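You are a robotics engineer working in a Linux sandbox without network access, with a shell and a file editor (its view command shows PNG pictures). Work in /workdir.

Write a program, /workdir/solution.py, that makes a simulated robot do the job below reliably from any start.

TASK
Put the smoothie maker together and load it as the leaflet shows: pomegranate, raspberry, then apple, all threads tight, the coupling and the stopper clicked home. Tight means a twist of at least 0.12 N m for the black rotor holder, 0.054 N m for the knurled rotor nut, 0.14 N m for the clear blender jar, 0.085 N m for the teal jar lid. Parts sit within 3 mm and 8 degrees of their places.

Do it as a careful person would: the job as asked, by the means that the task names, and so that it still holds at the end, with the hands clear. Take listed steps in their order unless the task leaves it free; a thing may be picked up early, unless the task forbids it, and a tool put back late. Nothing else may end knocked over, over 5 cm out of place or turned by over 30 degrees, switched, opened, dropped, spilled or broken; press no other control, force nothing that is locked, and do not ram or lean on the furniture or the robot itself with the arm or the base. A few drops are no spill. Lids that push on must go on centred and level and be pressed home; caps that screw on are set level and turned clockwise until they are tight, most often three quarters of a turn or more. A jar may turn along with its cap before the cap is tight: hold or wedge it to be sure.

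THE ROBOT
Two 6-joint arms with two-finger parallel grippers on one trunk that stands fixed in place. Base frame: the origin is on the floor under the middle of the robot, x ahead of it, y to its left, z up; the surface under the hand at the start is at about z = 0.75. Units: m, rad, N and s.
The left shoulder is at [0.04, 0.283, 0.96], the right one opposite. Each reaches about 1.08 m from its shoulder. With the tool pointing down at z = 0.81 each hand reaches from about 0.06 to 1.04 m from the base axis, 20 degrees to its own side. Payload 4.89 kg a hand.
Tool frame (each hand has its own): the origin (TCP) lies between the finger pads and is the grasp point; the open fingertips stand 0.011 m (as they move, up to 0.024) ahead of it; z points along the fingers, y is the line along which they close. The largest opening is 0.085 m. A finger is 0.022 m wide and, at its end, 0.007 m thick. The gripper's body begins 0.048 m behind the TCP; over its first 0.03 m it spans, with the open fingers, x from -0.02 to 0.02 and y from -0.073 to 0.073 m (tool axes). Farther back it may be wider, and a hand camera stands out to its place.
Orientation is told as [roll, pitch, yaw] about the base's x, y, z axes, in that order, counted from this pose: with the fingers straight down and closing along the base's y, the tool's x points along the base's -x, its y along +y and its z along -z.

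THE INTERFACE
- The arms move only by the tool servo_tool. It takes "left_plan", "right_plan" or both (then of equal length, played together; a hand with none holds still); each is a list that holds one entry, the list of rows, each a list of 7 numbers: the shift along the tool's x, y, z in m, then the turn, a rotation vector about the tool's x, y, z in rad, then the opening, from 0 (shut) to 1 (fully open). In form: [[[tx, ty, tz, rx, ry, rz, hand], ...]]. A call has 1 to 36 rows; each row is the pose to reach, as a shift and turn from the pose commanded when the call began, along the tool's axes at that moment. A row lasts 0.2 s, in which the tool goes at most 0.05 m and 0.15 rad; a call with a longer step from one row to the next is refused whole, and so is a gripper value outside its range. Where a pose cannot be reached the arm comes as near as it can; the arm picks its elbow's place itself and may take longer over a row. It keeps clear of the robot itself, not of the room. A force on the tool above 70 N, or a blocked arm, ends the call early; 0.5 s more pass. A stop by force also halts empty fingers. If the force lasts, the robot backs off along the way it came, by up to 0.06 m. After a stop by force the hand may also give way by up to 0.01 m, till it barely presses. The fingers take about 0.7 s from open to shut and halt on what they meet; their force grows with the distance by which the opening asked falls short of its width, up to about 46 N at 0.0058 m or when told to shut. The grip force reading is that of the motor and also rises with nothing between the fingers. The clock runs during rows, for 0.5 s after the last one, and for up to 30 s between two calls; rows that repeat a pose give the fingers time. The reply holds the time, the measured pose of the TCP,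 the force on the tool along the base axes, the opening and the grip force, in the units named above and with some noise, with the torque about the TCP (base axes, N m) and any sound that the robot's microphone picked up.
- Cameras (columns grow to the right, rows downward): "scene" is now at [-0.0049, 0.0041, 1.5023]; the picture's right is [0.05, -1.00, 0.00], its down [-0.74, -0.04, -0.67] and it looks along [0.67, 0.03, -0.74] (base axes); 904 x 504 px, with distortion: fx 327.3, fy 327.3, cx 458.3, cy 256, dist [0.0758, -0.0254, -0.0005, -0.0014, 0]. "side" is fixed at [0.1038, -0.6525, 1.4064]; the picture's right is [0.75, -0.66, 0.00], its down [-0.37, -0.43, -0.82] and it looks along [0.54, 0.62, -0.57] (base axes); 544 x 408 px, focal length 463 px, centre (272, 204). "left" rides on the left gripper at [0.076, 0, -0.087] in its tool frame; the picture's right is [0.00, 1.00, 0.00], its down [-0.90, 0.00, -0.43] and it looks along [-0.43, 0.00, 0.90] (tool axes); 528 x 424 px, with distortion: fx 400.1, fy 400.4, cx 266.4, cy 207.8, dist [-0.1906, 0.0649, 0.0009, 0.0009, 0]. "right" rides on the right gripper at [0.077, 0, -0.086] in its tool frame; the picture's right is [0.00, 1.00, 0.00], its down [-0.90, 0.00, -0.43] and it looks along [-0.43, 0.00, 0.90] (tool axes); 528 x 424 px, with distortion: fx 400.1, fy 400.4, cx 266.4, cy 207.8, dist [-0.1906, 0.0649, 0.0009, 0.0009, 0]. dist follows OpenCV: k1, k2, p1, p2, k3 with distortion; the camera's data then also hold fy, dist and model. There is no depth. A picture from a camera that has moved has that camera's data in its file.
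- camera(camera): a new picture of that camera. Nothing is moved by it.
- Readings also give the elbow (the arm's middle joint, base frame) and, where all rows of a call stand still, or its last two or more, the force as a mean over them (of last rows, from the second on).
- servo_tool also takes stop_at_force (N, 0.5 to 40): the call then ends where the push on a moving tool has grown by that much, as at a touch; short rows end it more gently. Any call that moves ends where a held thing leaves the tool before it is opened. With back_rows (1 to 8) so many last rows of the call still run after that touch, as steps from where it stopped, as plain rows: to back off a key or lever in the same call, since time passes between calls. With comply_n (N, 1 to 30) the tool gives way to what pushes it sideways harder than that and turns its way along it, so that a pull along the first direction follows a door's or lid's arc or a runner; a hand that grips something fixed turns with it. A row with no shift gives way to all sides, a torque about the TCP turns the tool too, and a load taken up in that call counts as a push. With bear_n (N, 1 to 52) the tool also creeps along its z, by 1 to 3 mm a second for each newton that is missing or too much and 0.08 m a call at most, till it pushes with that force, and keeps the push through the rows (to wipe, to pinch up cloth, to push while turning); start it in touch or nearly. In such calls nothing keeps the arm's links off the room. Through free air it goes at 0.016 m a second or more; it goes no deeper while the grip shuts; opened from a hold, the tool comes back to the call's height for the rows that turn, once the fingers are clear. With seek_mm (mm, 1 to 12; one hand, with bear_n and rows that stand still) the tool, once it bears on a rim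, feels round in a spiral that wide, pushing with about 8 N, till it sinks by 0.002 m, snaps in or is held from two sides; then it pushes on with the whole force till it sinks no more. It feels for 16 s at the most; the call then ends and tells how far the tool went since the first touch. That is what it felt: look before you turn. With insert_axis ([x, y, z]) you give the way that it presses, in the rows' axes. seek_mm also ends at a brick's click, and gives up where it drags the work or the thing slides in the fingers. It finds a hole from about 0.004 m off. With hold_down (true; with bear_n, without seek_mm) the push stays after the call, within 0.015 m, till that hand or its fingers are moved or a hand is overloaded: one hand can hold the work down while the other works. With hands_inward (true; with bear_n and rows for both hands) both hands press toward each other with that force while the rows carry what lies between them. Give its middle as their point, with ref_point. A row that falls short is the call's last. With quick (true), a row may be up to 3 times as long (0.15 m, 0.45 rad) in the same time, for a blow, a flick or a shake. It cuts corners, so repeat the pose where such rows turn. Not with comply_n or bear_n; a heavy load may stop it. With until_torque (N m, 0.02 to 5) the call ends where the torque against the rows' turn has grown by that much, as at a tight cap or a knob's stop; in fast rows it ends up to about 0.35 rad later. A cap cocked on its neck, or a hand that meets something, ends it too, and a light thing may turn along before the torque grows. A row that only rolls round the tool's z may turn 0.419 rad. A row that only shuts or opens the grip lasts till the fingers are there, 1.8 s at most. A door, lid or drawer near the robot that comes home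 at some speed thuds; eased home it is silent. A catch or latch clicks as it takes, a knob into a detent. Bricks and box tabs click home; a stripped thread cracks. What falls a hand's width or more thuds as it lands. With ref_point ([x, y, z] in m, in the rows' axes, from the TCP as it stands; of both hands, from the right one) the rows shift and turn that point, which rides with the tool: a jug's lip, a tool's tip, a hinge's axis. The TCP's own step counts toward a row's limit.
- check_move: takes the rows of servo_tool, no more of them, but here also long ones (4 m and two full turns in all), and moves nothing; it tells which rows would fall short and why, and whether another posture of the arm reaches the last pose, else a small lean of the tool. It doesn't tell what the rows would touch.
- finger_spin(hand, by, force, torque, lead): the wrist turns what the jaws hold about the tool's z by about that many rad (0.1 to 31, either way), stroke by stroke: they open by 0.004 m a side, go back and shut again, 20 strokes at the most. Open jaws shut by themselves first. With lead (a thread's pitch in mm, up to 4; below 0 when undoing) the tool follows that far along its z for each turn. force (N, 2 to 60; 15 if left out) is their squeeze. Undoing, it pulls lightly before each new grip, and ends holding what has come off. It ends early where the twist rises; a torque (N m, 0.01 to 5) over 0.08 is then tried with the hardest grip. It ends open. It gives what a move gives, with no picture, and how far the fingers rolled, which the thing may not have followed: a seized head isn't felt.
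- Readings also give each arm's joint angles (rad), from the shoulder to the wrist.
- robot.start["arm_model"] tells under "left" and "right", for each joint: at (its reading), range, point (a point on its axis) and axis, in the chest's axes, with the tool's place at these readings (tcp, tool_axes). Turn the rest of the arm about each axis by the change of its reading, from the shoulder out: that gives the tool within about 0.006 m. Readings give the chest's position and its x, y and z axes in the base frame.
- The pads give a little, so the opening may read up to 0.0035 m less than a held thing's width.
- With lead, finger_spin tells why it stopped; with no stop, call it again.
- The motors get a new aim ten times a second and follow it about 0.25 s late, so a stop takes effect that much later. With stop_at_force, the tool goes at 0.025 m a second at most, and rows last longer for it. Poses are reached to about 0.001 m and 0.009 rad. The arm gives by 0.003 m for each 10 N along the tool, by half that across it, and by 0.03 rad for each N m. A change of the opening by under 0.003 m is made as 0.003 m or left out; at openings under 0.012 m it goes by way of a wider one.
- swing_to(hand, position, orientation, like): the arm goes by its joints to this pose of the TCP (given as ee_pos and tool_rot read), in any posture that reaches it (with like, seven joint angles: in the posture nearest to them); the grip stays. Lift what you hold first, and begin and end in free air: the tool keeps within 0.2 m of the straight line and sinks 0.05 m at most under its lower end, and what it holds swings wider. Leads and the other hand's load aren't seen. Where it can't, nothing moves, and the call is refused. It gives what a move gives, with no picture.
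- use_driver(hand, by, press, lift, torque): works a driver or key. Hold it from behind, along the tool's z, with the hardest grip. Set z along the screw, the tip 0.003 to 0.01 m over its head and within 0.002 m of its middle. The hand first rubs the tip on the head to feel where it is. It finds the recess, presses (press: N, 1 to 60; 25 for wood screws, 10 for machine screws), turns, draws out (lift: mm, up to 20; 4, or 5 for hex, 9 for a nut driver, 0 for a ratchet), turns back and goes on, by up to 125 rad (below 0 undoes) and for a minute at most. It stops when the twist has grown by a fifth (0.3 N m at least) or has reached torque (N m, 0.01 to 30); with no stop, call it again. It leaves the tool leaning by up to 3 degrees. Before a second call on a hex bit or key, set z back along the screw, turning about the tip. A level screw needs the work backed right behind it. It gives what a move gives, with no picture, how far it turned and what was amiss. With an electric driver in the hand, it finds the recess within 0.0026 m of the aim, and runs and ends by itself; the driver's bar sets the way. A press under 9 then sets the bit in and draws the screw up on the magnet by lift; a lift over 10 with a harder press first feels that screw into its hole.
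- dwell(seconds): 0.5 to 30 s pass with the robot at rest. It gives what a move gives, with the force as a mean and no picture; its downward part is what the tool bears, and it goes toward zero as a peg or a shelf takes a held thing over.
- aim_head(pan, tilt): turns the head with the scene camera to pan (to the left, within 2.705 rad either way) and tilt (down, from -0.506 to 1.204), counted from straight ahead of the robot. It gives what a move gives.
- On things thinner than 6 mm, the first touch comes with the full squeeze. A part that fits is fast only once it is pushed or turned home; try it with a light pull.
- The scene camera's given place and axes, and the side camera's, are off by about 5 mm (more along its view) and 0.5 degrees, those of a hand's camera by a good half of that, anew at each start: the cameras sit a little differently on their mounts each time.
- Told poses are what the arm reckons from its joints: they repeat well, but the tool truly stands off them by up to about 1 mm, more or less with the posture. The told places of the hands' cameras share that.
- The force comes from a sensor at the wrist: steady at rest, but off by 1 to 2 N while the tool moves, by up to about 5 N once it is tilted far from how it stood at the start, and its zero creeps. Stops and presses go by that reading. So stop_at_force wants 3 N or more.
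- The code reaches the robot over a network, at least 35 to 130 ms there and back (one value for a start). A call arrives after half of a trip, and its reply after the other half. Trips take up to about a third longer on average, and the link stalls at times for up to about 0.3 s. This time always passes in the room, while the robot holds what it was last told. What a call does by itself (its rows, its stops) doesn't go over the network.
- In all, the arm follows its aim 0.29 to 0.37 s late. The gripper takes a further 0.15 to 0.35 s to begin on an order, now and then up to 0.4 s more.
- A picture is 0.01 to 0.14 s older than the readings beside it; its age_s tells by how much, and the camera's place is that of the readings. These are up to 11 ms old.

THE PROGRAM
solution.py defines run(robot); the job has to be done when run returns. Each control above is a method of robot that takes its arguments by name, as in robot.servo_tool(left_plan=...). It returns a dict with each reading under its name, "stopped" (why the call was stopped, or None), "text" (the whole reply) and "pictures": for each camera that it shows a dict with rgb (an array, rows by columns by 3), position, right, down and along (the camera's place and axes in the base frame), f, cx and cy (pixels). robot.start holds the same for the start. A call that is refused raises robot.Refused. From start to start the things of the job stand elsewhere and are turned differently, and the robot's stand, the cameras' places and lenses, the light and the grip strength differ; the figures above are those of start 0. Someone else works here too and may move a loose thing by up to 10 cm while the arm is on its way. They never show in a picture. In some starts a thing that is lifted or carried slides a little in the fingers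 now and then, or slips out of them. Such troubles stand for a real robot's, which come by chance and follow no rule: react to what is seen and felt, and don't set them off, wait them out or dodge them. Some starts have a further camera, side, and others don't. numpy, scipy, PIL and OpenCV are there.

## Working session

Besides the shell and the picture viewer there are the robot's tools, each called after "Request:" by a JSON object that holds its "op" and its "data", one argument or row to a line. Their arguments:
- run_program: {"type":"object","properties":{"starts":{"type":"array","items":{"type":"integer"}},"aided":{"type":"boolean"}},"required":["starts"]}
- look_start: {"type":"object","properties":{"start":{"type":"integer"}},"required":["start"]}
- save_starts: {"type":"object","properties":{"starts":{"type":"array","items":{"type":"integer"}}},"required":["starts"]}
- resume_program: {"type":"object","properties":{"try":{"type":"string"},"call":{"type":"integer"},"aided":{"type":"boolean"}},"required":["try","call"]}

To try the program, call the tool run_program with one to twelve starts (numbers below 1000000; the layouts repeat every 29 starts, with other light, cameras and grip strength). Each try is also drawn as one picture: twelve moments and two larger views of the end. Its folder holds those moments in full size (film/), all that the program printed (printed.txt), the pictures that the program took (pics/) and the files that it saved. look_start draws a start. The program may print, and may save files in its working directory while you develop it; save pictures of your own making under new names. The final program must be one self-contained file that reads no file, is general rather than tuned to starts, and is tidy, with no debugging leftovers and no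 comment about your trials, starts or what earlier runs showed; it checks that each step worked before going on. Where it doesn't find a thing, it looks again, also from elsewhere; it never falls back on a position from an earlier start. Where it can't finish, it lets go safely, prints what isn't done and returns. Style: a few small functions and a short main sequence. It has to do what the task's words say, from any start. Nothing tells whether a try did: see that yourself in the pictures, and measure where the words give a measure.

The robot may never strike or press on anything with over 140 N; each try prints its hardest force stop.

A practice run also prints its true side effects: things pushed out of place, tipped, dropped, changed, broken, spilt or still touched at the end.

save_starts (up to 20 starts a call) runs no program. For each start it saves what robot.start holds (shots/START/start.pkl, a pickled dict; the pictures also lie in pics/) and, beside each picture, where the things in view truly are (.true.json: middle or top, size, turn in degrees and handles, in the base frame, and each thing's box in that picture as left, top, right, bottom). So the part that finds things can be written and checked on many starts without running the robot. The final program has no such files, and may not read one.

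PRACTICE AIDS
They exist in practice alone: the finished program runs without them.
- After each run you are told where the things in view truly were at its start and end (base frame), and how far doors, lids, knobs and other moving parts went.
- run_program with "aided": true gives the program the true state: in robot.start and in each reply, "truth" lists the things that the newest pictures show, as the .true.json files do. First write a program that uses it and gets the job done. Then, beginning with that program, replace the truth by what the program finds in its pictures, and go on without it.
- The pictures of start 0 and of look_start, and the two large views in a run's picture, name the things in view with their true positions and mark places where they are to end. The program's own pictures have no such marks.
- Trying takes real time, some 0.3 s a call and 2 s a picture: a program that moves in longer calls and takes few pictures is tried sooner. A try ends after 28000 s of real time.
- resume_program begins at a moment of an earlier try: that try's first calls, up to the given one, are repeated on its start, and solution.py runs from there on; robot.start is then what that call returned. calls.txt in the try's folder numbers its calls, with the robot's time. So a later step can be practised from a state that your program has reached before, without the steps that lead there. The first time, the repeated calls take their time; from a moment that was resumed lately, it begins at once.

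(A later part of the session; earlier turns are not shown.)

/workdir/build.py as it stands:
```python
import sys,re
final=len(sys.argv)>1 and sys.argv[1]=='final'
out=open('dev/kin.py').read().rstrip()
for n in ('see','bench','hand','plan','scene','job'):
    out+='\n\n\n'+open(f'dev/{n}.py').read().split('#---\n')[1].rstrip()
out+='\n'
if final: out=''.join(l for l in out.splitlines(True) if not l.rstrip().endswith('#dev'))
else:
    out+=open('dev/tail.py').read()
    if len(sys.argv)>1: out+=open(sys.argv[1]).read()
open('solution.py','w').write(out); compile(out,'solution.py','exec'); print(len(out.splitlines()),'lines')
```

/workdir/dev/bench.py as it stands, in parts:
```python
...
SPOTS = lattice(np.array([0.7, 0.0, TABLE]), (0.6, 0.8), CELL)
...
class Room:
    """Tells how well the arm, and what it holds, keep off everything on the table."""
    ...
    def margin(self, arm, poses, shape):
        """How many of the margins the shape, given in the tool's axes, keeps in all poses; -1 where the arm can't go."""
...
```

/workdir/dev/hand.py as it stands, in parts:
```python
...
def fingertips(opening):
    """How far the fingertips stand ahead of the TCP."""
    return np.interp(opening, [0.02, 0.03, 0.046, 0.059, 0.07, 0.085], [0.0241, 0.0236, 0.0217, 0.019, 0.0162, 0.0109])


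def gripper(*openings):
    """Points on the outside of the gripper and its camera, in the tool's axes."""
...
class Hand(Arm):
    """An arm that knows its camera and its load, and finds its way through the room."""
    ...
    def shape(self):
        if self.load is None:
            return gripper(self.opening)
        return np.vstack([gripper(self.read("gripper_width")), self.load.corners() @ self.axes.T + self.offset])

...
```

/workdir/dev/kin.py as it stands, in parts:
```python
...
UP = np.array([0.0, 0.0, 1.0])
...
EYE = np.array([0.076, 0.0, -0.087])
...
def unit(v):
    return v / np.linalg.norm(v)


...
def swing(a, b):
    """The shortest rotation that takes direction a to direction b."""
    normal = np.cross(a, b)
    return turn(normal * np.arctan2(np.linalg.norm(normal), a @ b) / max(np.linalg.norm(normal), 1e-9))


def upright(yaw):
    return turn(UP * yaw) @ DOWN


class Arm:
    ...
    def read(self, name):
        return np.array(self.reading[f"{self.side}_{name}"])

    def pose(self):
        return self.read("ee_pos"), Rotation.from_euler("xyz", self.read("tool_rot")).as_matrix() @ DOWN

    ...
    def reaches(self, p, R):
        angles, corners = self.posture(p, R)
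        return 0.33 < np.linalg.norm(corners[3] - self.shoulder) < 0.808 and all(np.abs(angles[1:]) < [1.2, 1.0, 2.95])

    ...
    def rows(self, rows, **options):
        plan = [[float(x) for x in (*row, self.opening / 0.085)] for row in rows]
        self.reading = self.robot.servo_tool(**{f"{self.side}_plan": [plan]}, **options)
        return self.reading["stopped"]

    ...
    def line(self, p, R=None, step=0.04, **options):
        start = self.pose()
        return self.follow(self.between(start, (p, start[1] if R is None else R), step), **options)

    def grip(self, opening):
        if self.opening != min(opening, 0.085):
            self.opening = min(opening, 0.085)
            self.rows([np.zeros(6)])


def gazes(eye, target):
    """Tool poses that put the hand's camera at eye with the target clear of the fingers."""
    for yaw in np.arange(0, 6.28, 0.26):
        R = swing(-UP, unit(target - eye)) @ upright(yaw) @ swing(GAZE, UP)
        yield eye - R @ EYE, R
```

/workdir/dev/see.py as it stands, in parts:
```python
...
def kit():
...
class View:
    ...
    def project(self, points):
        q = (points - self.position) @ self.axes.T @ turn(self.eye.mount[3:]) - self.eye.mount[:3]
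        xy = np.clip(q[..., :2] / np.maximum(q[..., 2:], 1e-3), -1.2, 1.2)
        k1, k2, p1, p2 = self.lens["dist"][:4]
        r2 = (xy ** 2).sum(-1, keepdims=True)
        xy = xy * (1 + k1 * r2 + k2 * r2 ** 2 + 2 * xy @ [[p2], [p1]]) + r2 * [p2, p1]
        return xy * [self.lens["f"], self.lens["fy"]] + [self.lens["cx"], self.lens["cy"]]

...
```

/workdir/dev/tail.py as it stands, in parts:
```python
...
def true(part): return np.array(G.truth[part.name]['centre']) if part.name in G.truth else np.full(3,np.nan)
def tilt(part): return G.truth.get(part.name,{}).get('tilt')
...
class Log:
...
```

```bash
cd /workdir; cat > dev/x1.py <<'E'

def run(robot):
    robot=Log(robot); h=Hand(robot,'left'); K=kit(); part=K['ring']; board=K['board']; rotor=K['rotor']
    def to(p,R): h.line(np.array(p),R); h.line(np.array(p),R,step=0.01)
    r=Hand(robot,'right'); c=np.array([0.774,0.115,0.768]); n=[0]
    eye=np.array([0.66,0.055,0.815])
    P=[q for q in gazes(eye,c) if r.reaches(*q) and q[1][2,0]<-0.7 or r.reaches(*q) and q[1][2,0]>0.7]
    P=[(eye-Rr@EYE,Rr) for Rr in [swing(-UP,unit(c-eye))@upright(y)@swing(np.array([-0.6,0,0.8]),UP) for y in np.arange(0,6.28,0.1)]]
    P=[q for q in P if r.reaches(*q)]; print([(q[0].round(3),q[1][2].round(2)) for q in P][:3]); q=min(P,key=lambda q:q[1][2,0])
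    print(q, Room(np.zeros(SPOTS.shape[:2],np.float32)).margin(r,[q],gripper(0.085)))
    def film(tag):
        v=r.snap(); u=v.project(true(part)).astype(int); im=v.lens['rgb'][:,:,::-1]
        cv2.imwrite(f'my_{n[0]:02d}_{tag}.png',im); n[0]+=1
        print(tag,round(h.pose()[0][2]-fingertips(h.read('gripper_width')),4),h.read('gripper_width'),h.read('finger_force'),h.read('ft_force')[2],true(part),tilt(part),true(rotor))
    d=unit((c-eye)*[1,1,0]); R=upright(np.arctan2(d[1],d[0])+np.pi/2)
    class Own:
        def snap(s): return h.snap()
    r.line(*r.rest); r=Own()
    R=upright(1.3); to([*c[:2],0.87],R); h.snap()
    for d,w,N in ((-0.005,0.055,7),(0.0003,0.05,4)):
        h.grip(0.07); to([*c[:2],0.80],R); to([*c[:2],0.766+d+0.019],R); p=h.pose()[0]; film('open')
        h.grip(w); film('shut')
        for i in range(N): h.rows([[0,0,-0.0015,0,0,0]]*2); film('up')
        h.grip(0.07); to([*c[:2],0.85],R); h.snap(); c=true(part)
E
python3 build.py dev/x1.py
```

```text
1030 lines
```

Request:
{"op": "run_program", "data": {
  "starts": [0],
  "aided": true
}}

```text
start 0: the program ran to its end; ended at 46 s after 49 calls; force stops 0; side effects: none; picture: runs/032_start0/film.png
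truly, at the start (base frame, m): white motor base middle [0.796, -0.031, 0.788], turned -14.0 degrees; pink sealing ring middle [0.774, 0.115, 0.768], turned -65.0 degrees; steel rotor middle [0.856, 0.154, 0.771], turned -65.0 degrees; frozen pomegranate puck middle [0.573, -0.286, 0.763], turned -83.0 degrees; frozen raspberry puck middle [0.577, -0.194, 0.763], turned 115.0 degrees; frozen apple puck middle [0.758, -0.325, 0.763], turned -37.0 degrees; orange drive coupling middle [0.603, 0.046, 0.757], turned 169.0 degrees; black rotor holder middle [0.567, -0.056, 0.777], turned -66.0 degrees; knurled rotor nut middle [0.7, -0.033, 0.756], turned 110.0 degrees; clear blender jar middle [0.545, 0.149, 0.779], turned -173.0 degrees; teal jar lid middle [0.661, 0.112, 0.76], turned 171.0 degrees; white stopper middle [0.65, 0.036, 0.759], turned -17.0 degrees; long white plate middle [0.75, -0.23, 0.753], turned -90.0 degrees; red bottle cap middle [0.63, -0.395, 0.758], turned -90.0 degrees; pink bottle cap middle [0.695, -0.395, 0.758], turned -90.0 degrees; pomegranate shot bottle middle [0.77, -0.395, 0.79], turned -90.0 degrees
truly, at the end (base frame, m): white motor base middle [0.796, -0.031, 0.788], turned -14.0 degrees; pink sealing ring middle [0.77, 0.117, 0.769], turned -73.0 degrees; steel rotor middle [0.856, 0.154, 0.771], turned -65.0 degrees; frozen pomegranate puck middle [0.573, -0.286, 0.763], turned -83.0 degrees; frozen raspberry puck middle [0.577, -0.194, 0.763], turned 115.0 degrees; frozen apple puck middle [0.758, -0.325, 0.763], turned -37.0 degrees; orange drive coupling middle [0.603, 0.046, 0.757], turned 169.0 degrees; black rotor holder middle [0.567, -0.056, 0.777], turned -66.0 degrees; knurled rotor nut middle [0.7, -0.033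, 0.756], turned 110.0 degrees; clear blender jar middle [0.545, 0.149, 0.779], turned -173.0 degrees; teal jar lid middle [0.661, 0.112, 0.76], turned 171.0 degrees; white stopper middle [0.65, 0.036, 0.759], turned -17.0 degrees; small drying board middle [0.813, 0.134, 0.76], turned -66.0 degrees; long white plate middle [0.75, -0.23, 0.753], turned -90.0 degrees; smoothie maker leaflet middle [0.995, -0.22, 0.883], turned -91.0 degrees
[(array([0.76 , 0.103, 0.783]), array([-0.46,  0.44, -0.77])), (array([0.76 , 0.104, 0.783]), array([-0.49,  0.35, -0.8 ])), (array([0.759, 0.105, 0.783]), array([-0.52,  0.26, -0.82]))]
(array([0.7583139 , 0.106895  , 0.78359482]), array([[-0.73561495, -0.47039789,  0.48743867],
       [-0.40119775,  0.88233395,  0.24602268],
       [-0.54581224, -0.01458133, -0.83778063]])) 4
open 0.7634 0.0703 0.0 0.4 [0.774 0.115 0.768] 0 [0.856 0.154 0.771]
shut 0.7607 0.0588 20.4 0.4 [0.774 0.115 0.769] 0 [0.856 0.154 0.771]
up 0.7621 0.0581 17.6 -0.1 [0.774 0.115 0.77 ] 0 [0.856 0.154 0.771]
up 0.7638 0.0593 1.8 -0.2 [0.774 0.115 0.769] 0 [0.856 0.154 0.771]
up 0.7649 0.0581 15.7 -0.6 [0.774 0.115 0.77 ] 0 [0.856 0.154 0.771]
up 0.7662 0.0583 13.0 -0.6 [0.774 0.115 0.769] 0 [0.856 0.154 0.771]
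up 0.7696 0.0648 0.1 -1.2 [0.774 0.115 0.768] 0 [0.856 0.154 0.771]
up 0.7695 0.0588 21.6 -0.7 [0.774 0.115 0.77 ] 0 [0.856 0.154 0.771]
up 0.7713 0.0533 0.6 2.8 [0.772 0.115 0.768] 0 [0.856 0.154 0.771]
open 0.7691 0.0703 0.0 -0.5 [0.773 0.115 0.768] 0 [0.856 0.154 0.771]
shut 0.7664 0.0588 45.4 -0.3 [0.773 0.115 0.769] 0 [0.856 0.154 0.771]
up 0.7676 0.0588 44.8 -0.3 [0.773 0.115 0.77 ] 0 [0.856 0.154 0.771]
up 0.7681 0.0564 31.8 -0.2 [0.773 0.116 0.77 ] 1 [0.856 0.154 0.771]
up 0.7691 0.0504 9.9 -1.0 [0.773 0.116 0.771] 1 [0.856 0.154 0.771]
up 0.7707 0.0504 0.0 -0.6 [0.77  0.117 0.769] 6 [0.856 0.154 0.771]
```

```bash
cd /workdir && cat build.py && wc -l dev/*.py && cat dev/kin.py dev/see.py
```

```text
import sys,re
final=len(sys.argv)>1 and sys.argv[1]=='final'
out=open('dev/kin.py').read().rstrip()
for n in ('see','bench','hand','plan','scene','job'):
    out+='\n\n\n'+open(f'dev/{n}.py').read().split('#---\n')[1].rstrip()
out+='\n'
if final: out=''.join(l for l in out.splitlines(True) if not l.rstrip().endswith('#dev'))
else:
    out+=open('dev/tail.py').read()
    if len(sys.argv)>1: out+=open(sys.argv[1]).read()
open('solution.py','w').write(out); compile(out,'solution.py','exec'); print(len(out.splitlines()),'lines')
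   65 dev/bench.py
   23 dev/colstat.py
   17 dev/data.py
   85 dev/hand.py
  263 dev/job.py
  107 dev/kin.py
   90 dev/plan.py
  119 dev/scene.py
  242 dev/see.py
   13 dev/t1.py
   19 dev/t2.py
   16 dev/t3.py
   27 dev/t4.py
   17 dev/t5.py
   35 dev/tail.py
   24 dev/x1.py
 1162 total
import collections
import copy
import itertools

import cv2
import numpy as np
from scipy import ndimage, optimize
from scipy.spatial.transform import Rotation

UP = np.array([0.0, 0.0, 1.0])
TABLE = 0.75
DOWN = np.diag([-1.0, 1.0, -1.0])
EYE = np.array([0.076, 0.0, -0.087])
GAZE = np.array([-0.30, 0.0, 0.954])


def unit(v):
    return v / np.linalg.norm(v)


def turn(rotvec):
    return Rotation.from_rotvec(rotvec).as_matrix()


def swing(a, b):
    """The shortest rotation that takes direction a to direction b."""
    normal = np.cross(a, b)
    return turn(normal * np.arctan2(np.linalg.norm(normal), a @ b) / max(np.linalg.norm(normal), 1e-9))


def upright(yaw):
    return turn(UP * yaw) @ DOWN


class Arm:
    def __init__(self, robot, side):
        self.robot, self.side, self.reading = robot, side, robot.start
        self.sign = 1 if side == "left" else -1
        self.shoulder = np.array([0.06, 0.42 * self.sign, 0.96])
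        self.opening = 0.085

    def read(self, name):
        return np.array(self.reading[f"{self.side}_{name}"])

    def pose(self):
        return self.read("ee_pos"), Rotation.from_euler("xyz", self.read("tool_rot")).as_matrix() @ DOWN

    def posture(self, p, R):
        """Shoulder pan, wrist pitch, wrist yaw and wrist roll; and the corners of the arm from the flange to the forearm."""
        wrist = p - 0.242 * R[:, 2]
        x, y, _ = wrist - self.shoulder
        pan = np.arctan2(y, x) + np.arcsin(0.134 * self.sign / max(np.hypot(x, y), 0.14))
        ahead, across = np.array([[np.cos(pan), np.sin(pan), 0], [-np.sin(pan), np.cos(pan), 0]])
        pitch = np.arctan2(R[:, 2] @ ahead, -R[2, 2])
        link = np.cos(pitch) * ahead + np.sin(pitch) * UP
        angles = np.array([pan, pitch, np.arcsin(R[:, 2] @ across), np.arctan2(-R[:, 1] @ link, -R[:, 0] @ link)])
        return angles, np.array([p - 0.17 * R[:, 2], wrist, wrist - 0.1 * link, wrist - 0.1 * link + 0.134 * self.sign * across])

    def roll(self, p, R):
        return self.posture(p, R)[0][3]

    def reaches(self, p, R):
        angles, corners = self.posture(p, R)
        return 0.33 < np.linalg.norm(corners[3] - self.shoulder) < 0.808 and all(np.abs(angles[1:]) < [1.2, 1.0, 2.95])

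    def links(self, p, R):
        corners = self.posture(p, R)[1]
        return np.vstack([np.linspace(corners[:3], corners[1:], 3).reshape(-1, 3), np.linspace(corners[3], self.shoulder, 9)[1:4]])

    @staticmethod
    def attitude(angles):
        pan, pitch, yaw, roll = angles
        return Rotation.from_euler("ZYX", [pan, -pitch, yaw]).as_matrix() @ upright(roll)

    def between(self, start, goal, step=0.04):
        """Poses along a straight line, with the wrist turning the way that its joints allow."""
        a, b = self.posture(*start)[0], self.posture(*goal)[0]
        n = int(max(np.linalg.norm(goal[0] - start[0]) / step, np.abs(b - a).sum() / 0.13)) + 1
        return [(start[0] + (goal[0] - start[0]) * k, self.attitude(a + (b - a) * k)) for k in np.arange(1, n + 1) / n]

    def rows(self, rows, **options):
        plan = [[float(x) for x in (*row, self.opening / 0.085)] for row in rows]
        self.reading = self.robot.servo_tool(**{f"{self.side}_plan": [plan]}, **options)
        return self.reading["stopped"]

    def follow(self, poses, **options):
        for i in range(0, len(poses), 30):
            p0, R0 = self.pose()
            rows = [(*R0.T @ (p - p0), *Rotation.from_matrix(R0.T @ R).as_rotvec()) for p, R in poses[i:i + 30]]
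            if self.rows(rows, **options):
                return self.reading["stopped"]

    def line(self, p, R=None, step=0.04, **options):
        start = self.pose()
        return self.follow(self.between(start, (p, start[1] if R is None else R), step), **options)

    def grip(self, opening):
        if self.opening != min(opening, 0.085):
            self.opening = min(opening, 0.085)
            self.rows([np.zeros(6)])


def gazes(eye, target):
    """Tool poses that put the hand's camera at eye with the target clear of the fingers."""
    for yaw in np.arange(0, 6.28, 0.26):
        R = swing(-UP, unit(target - eye)) @ upright(yaw) @ swing(GAZE, UP)
        yield eye - R @ EYE, R
from kin import *
#---
# Middle and half-width of each colour as (brightness, redness, yellowness), relative to the table's wood.
COLOURS = {
    "wood": ((-0.1, 0.0, 0.0), (1.0, 0.05, 0.13)),
    "timber": ((-0.2, 0.0, 0.08), (1.1, 0.06, 0.2)),
    "neutral": ((0.1, 0.0, -0.25), (0.9, 0.12, 0.12)),
    "white": ((0.4, 0.0, -0.24), (0.55, 0.12, 0.11)),
    "steel": ((-0.4, 0.0, -0.27), (0.6, 0.1, 0.12)),
    "black": ((-1.3, 0.0, -0.29), (0.85, 0.15, 0.17)),
    "glass": ((0.0, -0.1, -0.13), (0.8, 0.07, 0.14)),
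    "orange": ((-0.4, 0.13, 0.65), (1.0, 0.3, 0.36)),
    "teal": ((-0.3, -0.8, -0.23), (1.2, 0.55, 0.25)),
    "pink": ((-0.4, 1.15, -0.52), (0.7, 0.65, 0.3)),
    "red": ((-1.1, 0.95, -0.33), (0.65, 0.6, 0.25)),
    "cream": ((0.1, -0.1, 0.03), (0.7, 0.06, 0.2)),
}


def drum(radius, low, high):
    angle = np.arange(32) * np.pi / 16
    return np.array([(radius * np.cos(a), radius * np.sin(a), z) for a in angle for z in (low, high)])


def block(x, y, low, high):
    return np.array(list(itertools.product((-x, x), (-y, y), (low, high))))


def housing():
    corners = drum(0.026, 0.0, 0.064)
    return corners + np.sign(corners.round(6)) * [1, 1, 0] * (0.029 - 0.09 * corners[:, 2:])


class Part:
    """A thing on the table: convex pieces of known colour, and where its middle is and how it lies."""

    def __init__(self, name, pieces, top=None, turns=1, floors=(0.0,), apart=False):
        corners = np.vstack([points for _, points in pieces])
        self.name, self.turns, self.floors, self.apart = name, turns, floors, apart
        self.radius, self.height = corners[:, 1].max(), corners[:, 2].max()
        self.pieces, self.top = ([(colour, points - UP * self.height / 2) for colour, points in p] for p in (pieces, top or pieces))
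        self.score, self.middle, self.axes = 0.0, None, np.eye(3)

    def solids(self):
        return [points @ self.axes.T + self.middle for colour, points in self.pieces if colour]

    def moved(self, middle, axes):
        twin = copy.copy(self)
        twin.middle, twin.axes = middle, axes
        return twin

    def heading(self):
        x, y, _ = self.axes[:, 2 if self.lies() else 0]
        return np.arctan2(y, x)

    def corners(self):
        return np.vstack([points for _, points in self.pieces])

    def lies(self):
        return self.axes[2, 2] < 0.7

    def foot(self):
        return self.middle[2] - (self.radius if self.lies() else self.height / 2)

    def rests(self, lying):
        """The attitudes and the heights of the middle in which it can come to rest."""
        if lying:
            return [turn(UP * k * np.pi / 12) @ turn([0, np.pi / 2, 0]) for k in range(24)], [TABLE + self.radius]
        return [turn(UP * k * np.pi / 12) for k in range(self.turns)], [TABLE + floor + self.height / 2 for floor in self.floors]


def kit():
    puck, plate = drum(0.023, 0, 0.026), (0.0, 0.007)
    return {part.name: part for part in [
        Part("base", [("neutral", housing()), ("neutral", drum(0.035, 0.06, 0.076))], turns=6),
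        Part("coupling", [("orange", drum(0.0102, 0, 0.014))]),
        Part("holder", [("black", drum(0.0294, 0, 0.025)), ("black", drum(0.024, 0, 0.038)), ("black", drum(0.002, 0, 0.055))]),
        Part("ring", [("pink", drum(0.0294, 0, 0.005)), (None, drum(0.0228, 0.003, 0.003))], floors=(0.016, 0.0)),
        Part("rotor", [("steel", drum(0.0065, 0, 0.01)), ("steel", block(0.02, 0.002, 0.003, 0.007)),
                       ("steel", block(0.002, 0.02, 0.003, 0.007))], turns=6, floors=(0.016, 0.0), apart=True),
        Part("nut", [("steel", drum(0.0104, 0, 0.012))], apart=True),
        Part("jar", [("teal", drum(0.0294, 0, 0.014)), ("glass", drum(0.0285, 0.014, 0.122))],
             top=[("white", drum(0.0294, 0.118, 0.122)), (None, drum(0.0255, 0.121, 0.121))]),
        Part("pomegranate", [("red", puck)], floors=plate),
        Part("raspberry", [("pink", puck)], floors=plate),
        Part("apple", [("cream", puck)], floors=plate),
        Part("lid", [("teal", drum(0.0255, 0, 0.007)), ("teal", drum(0.0295, 0.007, 0.021))]),
        Part("stopper", [("white", drum(0.0095, 0, 0.007)), ("white", drum(0.0125, 0.007, 0.018))], apart=True),
        Part("plate", [("white", block(0.12, 0.0425, 0, 0.007))], turns=12),
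        Part("board", [("timber", block(0.088, 0.04, 0, 0.007))]),
    ]}


class Eye:
    """What is learnt about a hand's camera: how it sits on its mount, and how the table looks in it."""

    def __init__(self):
        self.mount, self.wood = np.zeros(6), np.zeros(3)

    def balance(self, views):
        tones = np.vstack([view.tones[::4, ::4].reshape(-1, 3) for view in views])
        self.wood = np.median(tones[(np.abs(tones - [5.0, 0.0, 0.32]) < [1.0, 0.15, 0.2]).all(1)], axis=0)


class View:
    def __init__(self, picture, eye):
        self.eye, self.lens = eye, picture
        self.position = np.array(picture["position"])
        self.axes = np.array([picture["right"], picture["down"], picture["along"]])
        r, g, b = cv2.split(np.log(cv2.GaussianBlur(picture["rgb"].astype(np.float32), (0, 0), 0.8) + 8))
        self.tones = np.dstack([(r + g + b) / 3, r - g - 0.6 * (g - b), g - b])

    def project(self, points):
        q = (points - self.position) @ self.axes.T @ turn(self.eye.mount[3:]) - self.eye.mount[:3]
        xy = np.clip(q[..., :2] / np.maximum(q[..., 2:], 1e-3), -1.2, 1.2)
        k1, k2, p1, p2 = self.lens["dist"][:4]
        r2 = (xy ** 2).sum(-1, keepdims=True)
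        xy = xy * (1 + k1 * r2 + k2 * r2 ** 2 + 2 * xy @ [[p2], [p1]]) + r2 * [p2, p1]
        return xy * [self.lens["f"], self.lens["fy"]] + [self.lens["cx"], self.lens["cy"]]

    def shows(self, pixels, margin=0):
        """Whether these pixels lie in the picture and clear of the open fingers."""
        rows, columns = self.tones.shape[:2]
        aside = np.abs(pixels[..., 0] - columns / 2) + margin
        low = pixels[..., 1] + margin
        return (aside < columns / 2) & (pixels[..., 1] > margin) & (low < np.where(aside < 125, rows, 270))

    def likeness(self, colour, window=np.s_[:]):
        middle, width = np.float32(COLOURS[colour])
        off = (((self.tones[window] - np.float32(self.eye.wood) - middle) / width) ** 2).sum(-1)
        return 1 / (1 + off ** 3)

    def stencils(self, pieces, centre):
        """The outline of the pieces per colour, about their centre: positive inside, negative just outside."""
        pieces = [(colour, self.project(points + centre) - self.project(centre)) for colour, points in pieces]
        band = int(1.6 / np.linalg.norm(centre - self.position)) + 2
        half = int(min(max(np.abs(outline).max() for _, outline in pieces), 250)) + band + 2
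        masks = {colour: np.zeros((2 * half + 1,) * 2, np.uint8) for colour, _ in pieces if colour}
        for colour, outline in pieces:
            fill(masks[colour or pieces[0][0]], outline + half, 255 if colour else 0)
        for colour, mask in masks.items():
            inside = np.float32(mask) / 255
            around = grow(inside, band) - inside
            yield colour, cv2.GaussianBlur(inside / max(inside.sum(), 1) - around / max(around.sum(), 1), (0, 0), 1.2)

    def agreement(self, part, spots, axes, typical):
        """How well the picture shows the part with its middle at each spot, and whether it could show it."""
        facing = axes[:, 2] @ unit(self.position - typical) > 0.7
        pieces = [(colour, points @ axes.T) for colour, points in (part.top if facing else part.pieces)]
        rise = UP * pieces[0][1][:, 2].mean()
        pixels = self.project(spots + rise)
        seen = self.shows(pixels, min(250 * part.radius / np.linalg.norm(typical - self.position), 30))
        if not seen.any():
            return np.zeros(seen.shape), seen
        stencils = list(self.stencils([(colour, points - rise) for colour, points in pieces], typical + rise))
        half = len(stencils[0][1]) // 2 + 2
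        left, top, right, bottom = np.int32([*np.maximum(pixels[seen].min(0) - half, 0), *pixels[seen].max(0) + half])
        window = np.s_[top:bottom, left:right]
        score = np.mean([cv2.filter2D(self.likeness(colour, window), -1, stencil) for colour, stencil in stencils], 0)
        if part.apart and typical[2] < TABLE + 0.025:
            score = np.sqrt(score.clip(0) * cv2.filter2D(self.likeness("timber", window), -1, -stencils[0][1]).clip(0))
        return sample(score, pixels - [left, top]) * seen, seen


def fill(image, points, value):
    smooth = cv2.LINE_AA if image.dtype == np.uint8 else cv2.LINE_8
    return cv2.fillConvexPoly(image, cv2.convexHull(np.int32(np.round(points * 16))), value, smooth, 4)


def grow(image, radius, how=cv2.MORPH_DILATE):
    return cv2.morphologyEx(image, how, cv2.getStructuringElement(cv2.MORPH_ELLIPSE, (2 * radius + 1,) * 2))


def sample(image, pixels):
    return ndimage.map_coordinates(image, [pixels[..., 1], pixels[..., 0]], order=1)


def lattice(middle, reach, step):
    x, y = (np.arange(-r, r + step / 2, step) for r in np.broadcast_to(reach, 2))
    return middle + np.stack(np.meshgrid(x, y, 0.0, indexing="ij"), -1)[:, :, 0]


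def evidence(part, views, spots, axes, typical=None):
    """The mean agreement of the views that could show the part; what few of many views cover counts less."""
    scores, seen = zip(*(view.agreement(part, spots, axes, np.append(view.position[:2], spots[0, 0, 2]) if typical is None else typical)
                         for view in views))
    return np.sum(scores, 0) / (np.sum(seen, 0) + (0.4 if len(views) > 4 else 1e-6))


def fit(part, views, guess, attitudes, heights, reach=0.012):
    """The best score, middle and axes of the part near a guess."""
    best = (-1.0, guess, attitudes[0])
    for axes, z in itertools.product(attitudes, heights):
        spots = lattice(np.append(guess[:2], z), reach, reach / 40)
        score = evidence(part, views, spots, axes, np.append(guess[:2], z))
        best = max(best, (score.max(), spots.reshape(-1, 3)[score.argmax()], axes), key=lambda found: found[0])
    return best


def refine(part, views, guess, axes, heights):
    """As fit, and with the turn about the vertical found to a degree or two where that matters."""
    score, guess, axes = fit(part, views, guess, [axes], heights)
    for step in (0.09, 0.03) if part.turns > 1 or axes[2, 2] < 0.7 else ():
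        score, guess, axes = fit(part, views, guess, [turn(UP * k * step) @ axes for k in (-1, 0, 1)], [guess[2]], 0.008)
    return score, guess, axes


def search(part, views, lying, taken=(), around=None):
    """The best score, middle and axes of the part around a place, or anywhere on the table, away from the things taken."""
    attitudes, heights = part.rests(lying)
    if around is None:
        spots = lattice(np.array([0.75, 0.0, heights[0]]), (0.45, 0.55), 0.004)
    else:
        spots, heights = lattice(around, 0.12, 0.003), [around[2]]
    score = np.max([evidence(part, views, spots, axes) for axes in attitudes[::2]], 0)
    for other in taken:
        score[np.linalg.norm((spots - other.middle)[..., :2], axis=-1) < other.radius + 0.008] = 0
    peaks = np.flatnonzero(score == ndimage.maximum_filter(score, 13))
    guesses = spots.reshape(-1, 3)[peaks[np.argsort(-score.flat[peaks])[:3]]]
    _, middle, axes = max((fit(part, views, guess, attitudes, heights[:1]) for guess in guesses), key=lambda found: found[0])
    return refine(part, views, middle, axes, heights)


def calibrate(eyes, sightings):
    """Finds how the cameras sit on their mounts from (part, views) pairs: all views must put a part in one place."""
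    marks = []
    for k, (part, views) in enumerate(sightings):
        for view in views:
            score, middle, _ = fit(part, [view], part.middle, [part.axes], [part.middle[2]], 0.016)
            marks += [(k, view, view.project(middle))] * int(score > 0.35)
    places = np.array([part.middle for part, _ in sightings])
    loose = np.array([[0.05, 0.05, 0.004 if len(part.floors) > 1 else 0.0003] for part, _ in sightings])
    spread = np.concatenate([np.tile(np.repeat([0.003, 0.006], 3), len(eyes)), loose.ravel()])

    def misses(x):
        values = x * spread
        for eye, mount in zip(eyes, values[:6 * len(eyes)].reshape(-1, 6)):
            eye.mount = mount
        shifted = places + values[6 * len(eyes):].reshape(-1, 3)
        return np.concatenate([x] + [(view.project(shifted[k]) - pixel) / 0.7 for k, view, pixel in marks])

    misses(optimize.least_squares(misses, np.zeros(len(spread)), loss="soft_l1").x)
```

```bash
cd /workdir && cat dev/bench.py dev/hand.py dev/plan.py
```

```text
from see import *
#---
CELL = 0.002
SPOTS = lattice(np.array([0.7, 0.0, TABLE]), (0.6, 0.8), CELL)


def cells(points):
    """Column and row in the map for each point."""
    return (points[..., 1::-1] - SPOTS[0, 0, 1::-1]) / CELL


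def beneath(image, points):
    column, row = np.moveaxis(np.int32(cells(points).round()), -1, 0)
    return image[..., row.clip(0, SPOTS.shape[0] - 1), column.clip(0, SPOTS.shape[1] - 1)]


def stamp(heights, things):
    heights = heights.copy()
    for solid in sorted((solid for thing in things for solid in thing.solids()), key=lambda solid: solid[:, 2].max()):
        np.maximum(heights, fill(np.zeros_like(heights), cells(solid), solid[:, 2].max() - TABLE), out=heights)
    return heights


def chart(views, things):
    """Where the table's top is, and how high everything stands on it that is no part of the job."""
    bare, odd, white = np.zeros((3, *SPOTS.shape[:2]), bool)
    for view in views:
        pixels = view.project(SPOTS)
        known = np.zeros(view.tones.shape[:2], np.float32)
        for solid in (solid for thing in things for solid in thing.solids()):
            fill(known, view.project(solid), 1)
        seen = view.shows(pixels, 2)
        unknown = seen & (sample(grow(known, 5), pixels) < 0.5)
        bare |= seen & (sample(view.likeness("wood"), pixels) > 0.5)
        white |= unknown & (sample(view.likeness("white"), pixels) > 0.5)
        odd |= unknown
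    wood = grow(np.uint8(bare), 5, cv2.MORPH_OPEN)
    top = grow(fill(np.zeros(bare.shape, np.float32), np.argwhere(wood)[:, ::-1], 1), 6, cv2.MORPH_ERODE) > 0
    clutter = grow(grow(np.uint8(top & odd & ~bare), 2, cv2.MORPH_CLOSE), 4, cv2.MORPH_OPEN) > 0
    # Wide white things are the leaflets, which lean back from their front edges.
    sheets = grow(grow(np.uint8(clutter & white), 8, cv2.MORPH_CLOSE), 14, cv2.MORPH_OPEN)
    slope = np.zeros(bare.shape, np.float32)
    for row in range(1, len(slope)):
        slope[row] = (slope[row - 1] + 2 * CELL) * ((sheets[row] > 0) | (slope[row - 1] > 0) & (wood[row] == 0))
    return top, np.maximum(np.float32(0.085) * (clutter & (grow(slope, 4) == 0)), cv2.dilate(slope.clip(0, 0.28), np.ones((9, 15))))


class Room:
    """Tells how well the arm, and what it holds, keep off everything on the table."""

    MARGINS = (0.002, 0.004, 0.008, 0.014)

    def __init__(self, heights):
        self.near = np.array([grow(heights + margin * (heights > 0.017), round(margin / CELL)) for margin in self.MARGINS])
        self.wide = cv2.dilate(heights, np.ones((51, 51)))

    def margin(self, arm, poses, shape):
        """How many of the margins the shape, given in the tool's axes, keeps in all poses; -1 where the arm can't go."""
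        if not all(arm.reaches(*pose) for pose in poses):
            return -1
        links = np.vstack([arm.links(*pose) for pose in poses])
        if (links[:, 2] < TABLE + 0.065 + beneath(self.wide, links)).any():
            return -1
        points = np.vstack([shape @ R.T + p for p, R in poses])
        return int((points[:, 2] > TABLE + beneath(self.near, points)).all(1).sum())
from bench import *
#---
class Trouble(Exception):
    """A step did not go as it should."""


def fingertips(opening):
    """How far the fingertips stand ahead of the TCP."""
    return np.interp(opening, [0.02, 0.03, 0.046, 0.059, 0.07, 0.085], [0.0241, 0.0236, 0.0217, 0.019, 0.0162, 0.0109])


def gripper(*openings):
    """Points on the outside of the gripper and its camera, in the tool's axes."""
    points = [*itertools.product(np.linspace(-0.055, 0.11, 12), (-0.02, 0.02), (-0.088, -0.125)),
              *itertools.product(np.linspace(0.06, 0.11, 4), (-0.02, 0.02), [-0.07]),
              *itertools.product((-0.02, 0.02), np.linspace(-0.04, 0.04, 6), [-0.048]), *drum(0.042, -0.078, -0.14)]
    for opening, back in itertools.product(openings, np.arange(0, 0.076, 0.0075)):
        wide = np.interp(back, [0.035, 0.06], [0.011, 0.02])
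        out = opening / 2 + np.interp(back, [0, 0.012, 0.032, 0.05, 0.075], [0.007, 0.012, 0.016, 0.035, 0.066 - 0.38 * opening])
        points += itertools.product(np.linspace(-wide, wide, 4), (-out, -opening / 2, opening / 2, out), [fingertips(opening) - back])
    return np.array(points)


class Hand(Arm):
    """An arm that knows its camera and its load, and finds its way through the room."""

    def __init__(self, robot, side):
        super().__init__(robot, side)
        self.eye, self.load, self.offset, self.axes = Eye(), None, np.zeros(3), np.eye(3)
        self.rest = np.array([0.32, 0.62 * self.sign, 1.12]), upright(0)

    def shape(self):
        if self.load is None:
            return gripper(self.opening)
        return np.vstack([gripper(self.read("gripper_width")), self.load.corners() @ self.axes.T + self.offset])

    def holding(self, middle, axes):
        """The tool's pose that gives the load this place."""
        R = axes @ self.axes.T
        return middle - R @ self.offset, R

    def snap(self):
        return View(self.robot.camera(camera=self.side)["pictures"][self.side], self.eye)

    def go(self, p, R=None, **options):
        if self.line(p, R, **options):
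            raise Trouble(f"the {self.side} hand was stopped: {self.reading['stopped']}")

    def raised(self, p, R, height):
        """The pose at another height, drawn toward the shoulder as far as the reach asks."""
        poses = [(np.append((p + (self.shoulder - p) * k)[:2], height), R) for k in np.arange(0, 0.3, 0.01)]
        return next((pose for pose in poses if self.reaches(*pose)), poses[0])

    def travel(self, room, p, R):
        """Goes up, over and down, as low as leaves room all the way."""
        start, shape = self.pose(), self.shape()
        wanted = np.clip(min(room.margin(self, [pose], shape) for pose in (start, (p, R))), 0, 3)
        hang = -min((shape @ attitude[2]).min() for attitude in (start[1], R))
        for height in np.arange(max(start[0][2], p[2], TABLE + 0.065 + hang), 1.26, 0.025):
            corners = [self.raised(*start, height), self.raised(p, R, height), (p, R)]
            poses = [pose for leg in zip([start] + corners, corners) for pose in self.between(*leg, 0.015)]
            if room.margin(self, poses[1:], shape) >= wanted:
                for corner in corners[int(height < start[0][2] + 0.002):]:
                    self.go(*corner)
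                return
        raise Trouble(f"the {self.side} hand finds no way")

    def look(self, room, target, distance, roll):
        """A picture of the target from as nearly above as the arm can manage, with about this roll of the wrist."""
        shape = gripper(self.opening, 0.085)
        for inward in np.arange(0, 2.0, 0.15):
            eye = target + distance * unit(UP + inward * unit((self.shoulder - target) * [1, 1, 0]))
            poses = [pose for pose in gazes(eye, target) if room.margin(self, [pose], shape) > 3]
            if poses:
                self.travel(room, *min(poses, key=lambda pose: abs(self.roll(*pose) - roll)))
                self.grip(0.085)
                return self.snap()
        raise Trouble(f"the {self.side} hand finds no place to look from")

    def touch(self, p, force=4):
        """Goes slowly to p and tells whether something was felt on the way."""
        stopped = self.line(p, step=0.003, stop_at_force=force)
        if stopped and "as much as was asked" not in stopped:
            raise Trouble(f"the {self.side} hand was stopped: {stopped}")
        return bool(stopped)
from hand import *
#---
# How each part is held (width in the grip, fingertips over its foot), which part shows where it goes, how high its foot
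# is over the table when home and when caught on a rim, and the twist that it is given; in the leaflet's order.
Fit = collections.namedtuple("Fit", "width tips mark home rim twist", defaults=[None] * 4)
FITS = {
    "base": Fit(0.07, 0.065),
    "coupling": Fit(0.0204, 0.005, "base", 0.066, 0.074),
    "holder": Fit(0.0588, 0.014, "coupling", 0.066, 0.076, 0.26),
    "ring": Fit(0.006, 0.0015, "holder", 0.0905, 0.104),
    "rotor": Fit(0.0264, 0.001, "ring", 0.104, 0.1217),
    "nut": Fit(0.0209, 0.003, "ring", 0.115, 0.1217, 0.14),
    "jar": Fit(0.0588, 0.097, "ring", 0.0955, 0.104, 0.28),
    "pomegranate": Fit(0.046, 0.014, "jar", 0.127, 0.2175),
    "raspberry": Fit(0.046, 0.014, "jar", 0.153, 0.2175),
    "apple": Fit(0.046, 0.014, "jar", 0.179, 0.2175),
    "lid": Fit(0.059, 0.0095, "jar", 0.211, 0.2175, 0.24),
    "stopper": Fit(0.025, 0.009, "lid", 0.225, 0.232),
}
ORDER = list(FITS)[1:]
SLACK, HOVER, REACH = 0.014, 0.05, 0.85
TILTS = [0.0] + [sign * tilt for tilt in (0.18, 0.34, 0.48, 0.62, 0.78) for sign in (1, -1)]
Plan = collections.namedtuple("Plan", "hand p R width margin put", defaults=[None])


def apart(a, b):
    return np.linalg.norm((a - b)[..., :2], axis=-1)


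def racked(part):
    return part.name == "ring" and part.foot() > TABLE + 0.012


def grasps(part, tilts):
    """Tool poses that have the standing part between the pads, with the width that it has there."""
    width, tips = (2 * part.radius, 0.0003) if racked(part) else FITS[part.name][:2]
    aside = (part.radius - width / 2) * (part.name == "ring")
    yaws = part.heading() + (np.arange(0.5, 4) * np.pi / 2 if part.name == "rotor" else np.arange(24) * np.pi / 12)
    for tilt, yaw in itertools.product(tilts, yaws):
        R = upright(yaw) @ turn([0, tilt, 0])
        height = max(part.foot() + tips, min(part.foot(), TABLE + 0.007) + 0.001 + 0.011 * abs(np.sin(tilt)))
        tip = np.append(part.middle[:2] + R[:2, 2] * 0.008, height) + R[:, 1] * aside
        yield tip - R[:, 2] * fingertips(width), R, width


def lying_grasps(part, tilts):
    """The same for a part that lies on its side: the hand may lean along it and roll round it."""
    width, axis = FITS[part.name].width, part.axes[:, 2]
    for tilt, roll, yaw in itertools.product(tilts, (0, 0.2, -0.2, 0.36, -0.36, 0.5, -0.5), (0, np.pi)):
        R = turn(axis * roll) @ upright(part.heading() + yaw) @ turn([0, tilt, 0])
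        below = 0.011 * abs(R[2, 0]) + (width / 2 + SLACK) * abs(R[2, 1]) + 0.0015
        depth = min(0.011, (part.radius - below) / -R[2, 2])
        tip = part.middle - axis * (R[:, 2] @ axis) * max(part.height / 2 - 0.025, 0) / 0.7 + R[:, 2] * depth
        if depth > 0.002:
            yield tip - R[:, 2] * fingertips(width), R, width


def way_in(p, R, lift=0.0):
    return [(p + UP * lift, R), (p + UP * 0.02, R), (p - R[:, 2] * HOVER / 2, R), (p - R[:, 2] * HOVER, R)]


def options(part, hands, room, tilts):
    """The ways to take the part that keep off everything else, the roomiest and most upright first."""
    found, shape = [], None
    for (p, R, width), hand in itertools.product((lying_grasps if part.lies() else grasps)(part, tilts), hands):
        shape = gripper(width, width + SLACK) if shape is None else shape
        margin = room.margin(hand, way_in(p, R), shape) if hand.reaches(p, R) else 0
        if margin > 0:
            cost = 2.5 * np.hypot(*R[:2, 2]) - min(margin, 3.3) + 0.05 * abs(hand.roll(p, R) - 1.5) + apart(p, hand.shoulder)
            found.append((cost, Plan(hand, p, R, width, margin)))
    return [plan for _, plan in sorted(found, key=lambda option: option[0])]


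def rights(part, plan):
    """Whether the hand comes enough from the part's top for standing it on its foot."""
    return plan.R[:, 2] @ part.axes[:, 2] < -0.55


def placings(part, plan, room, spots):
    """Poses in which the hand can put the part down, on its foot where the grasp allows, and the part as it then is."""
    hand, stand = plan.hand, rights(part, plan)
    shape = np.vstack([gripper(plan.width, plan.width + SLACK), (part.corners() @ part.axes.T + part.middle - plan.p) @ plan.R])
    turns = [turn(UP * k * np.pi / 12) @ (swing(part.axes[:, 2], UP) if stand else np.eye(3)) for k in range(24)]
    wrist = hand.posture(plan.p, plan.R)[0] * [0, 1, 0, 1]
    for spot in spots:
        middle = spot + UP * (part.height / 2 if stand else part.radius)
        poses = [(middle + Q @ (plan.p - part.middle), Q @ plan.R, part.moved(middle, Q @ part.axes)) for Q in turns
                 if stand or Q @ part.axes[:, 2] @ unit(hand.shoulder - middle) > 0.8]
        poses.sort(key=lambda pose: np.abs(hand.posture(*pose[:2])[0] - wrist) @ [0, 1, 2, 0.3])
        yield from itertools.islice((pose for pose in poses if room.margin(hand, way_in(*pose[:2], 0.008), shape) > 3), 1)
```

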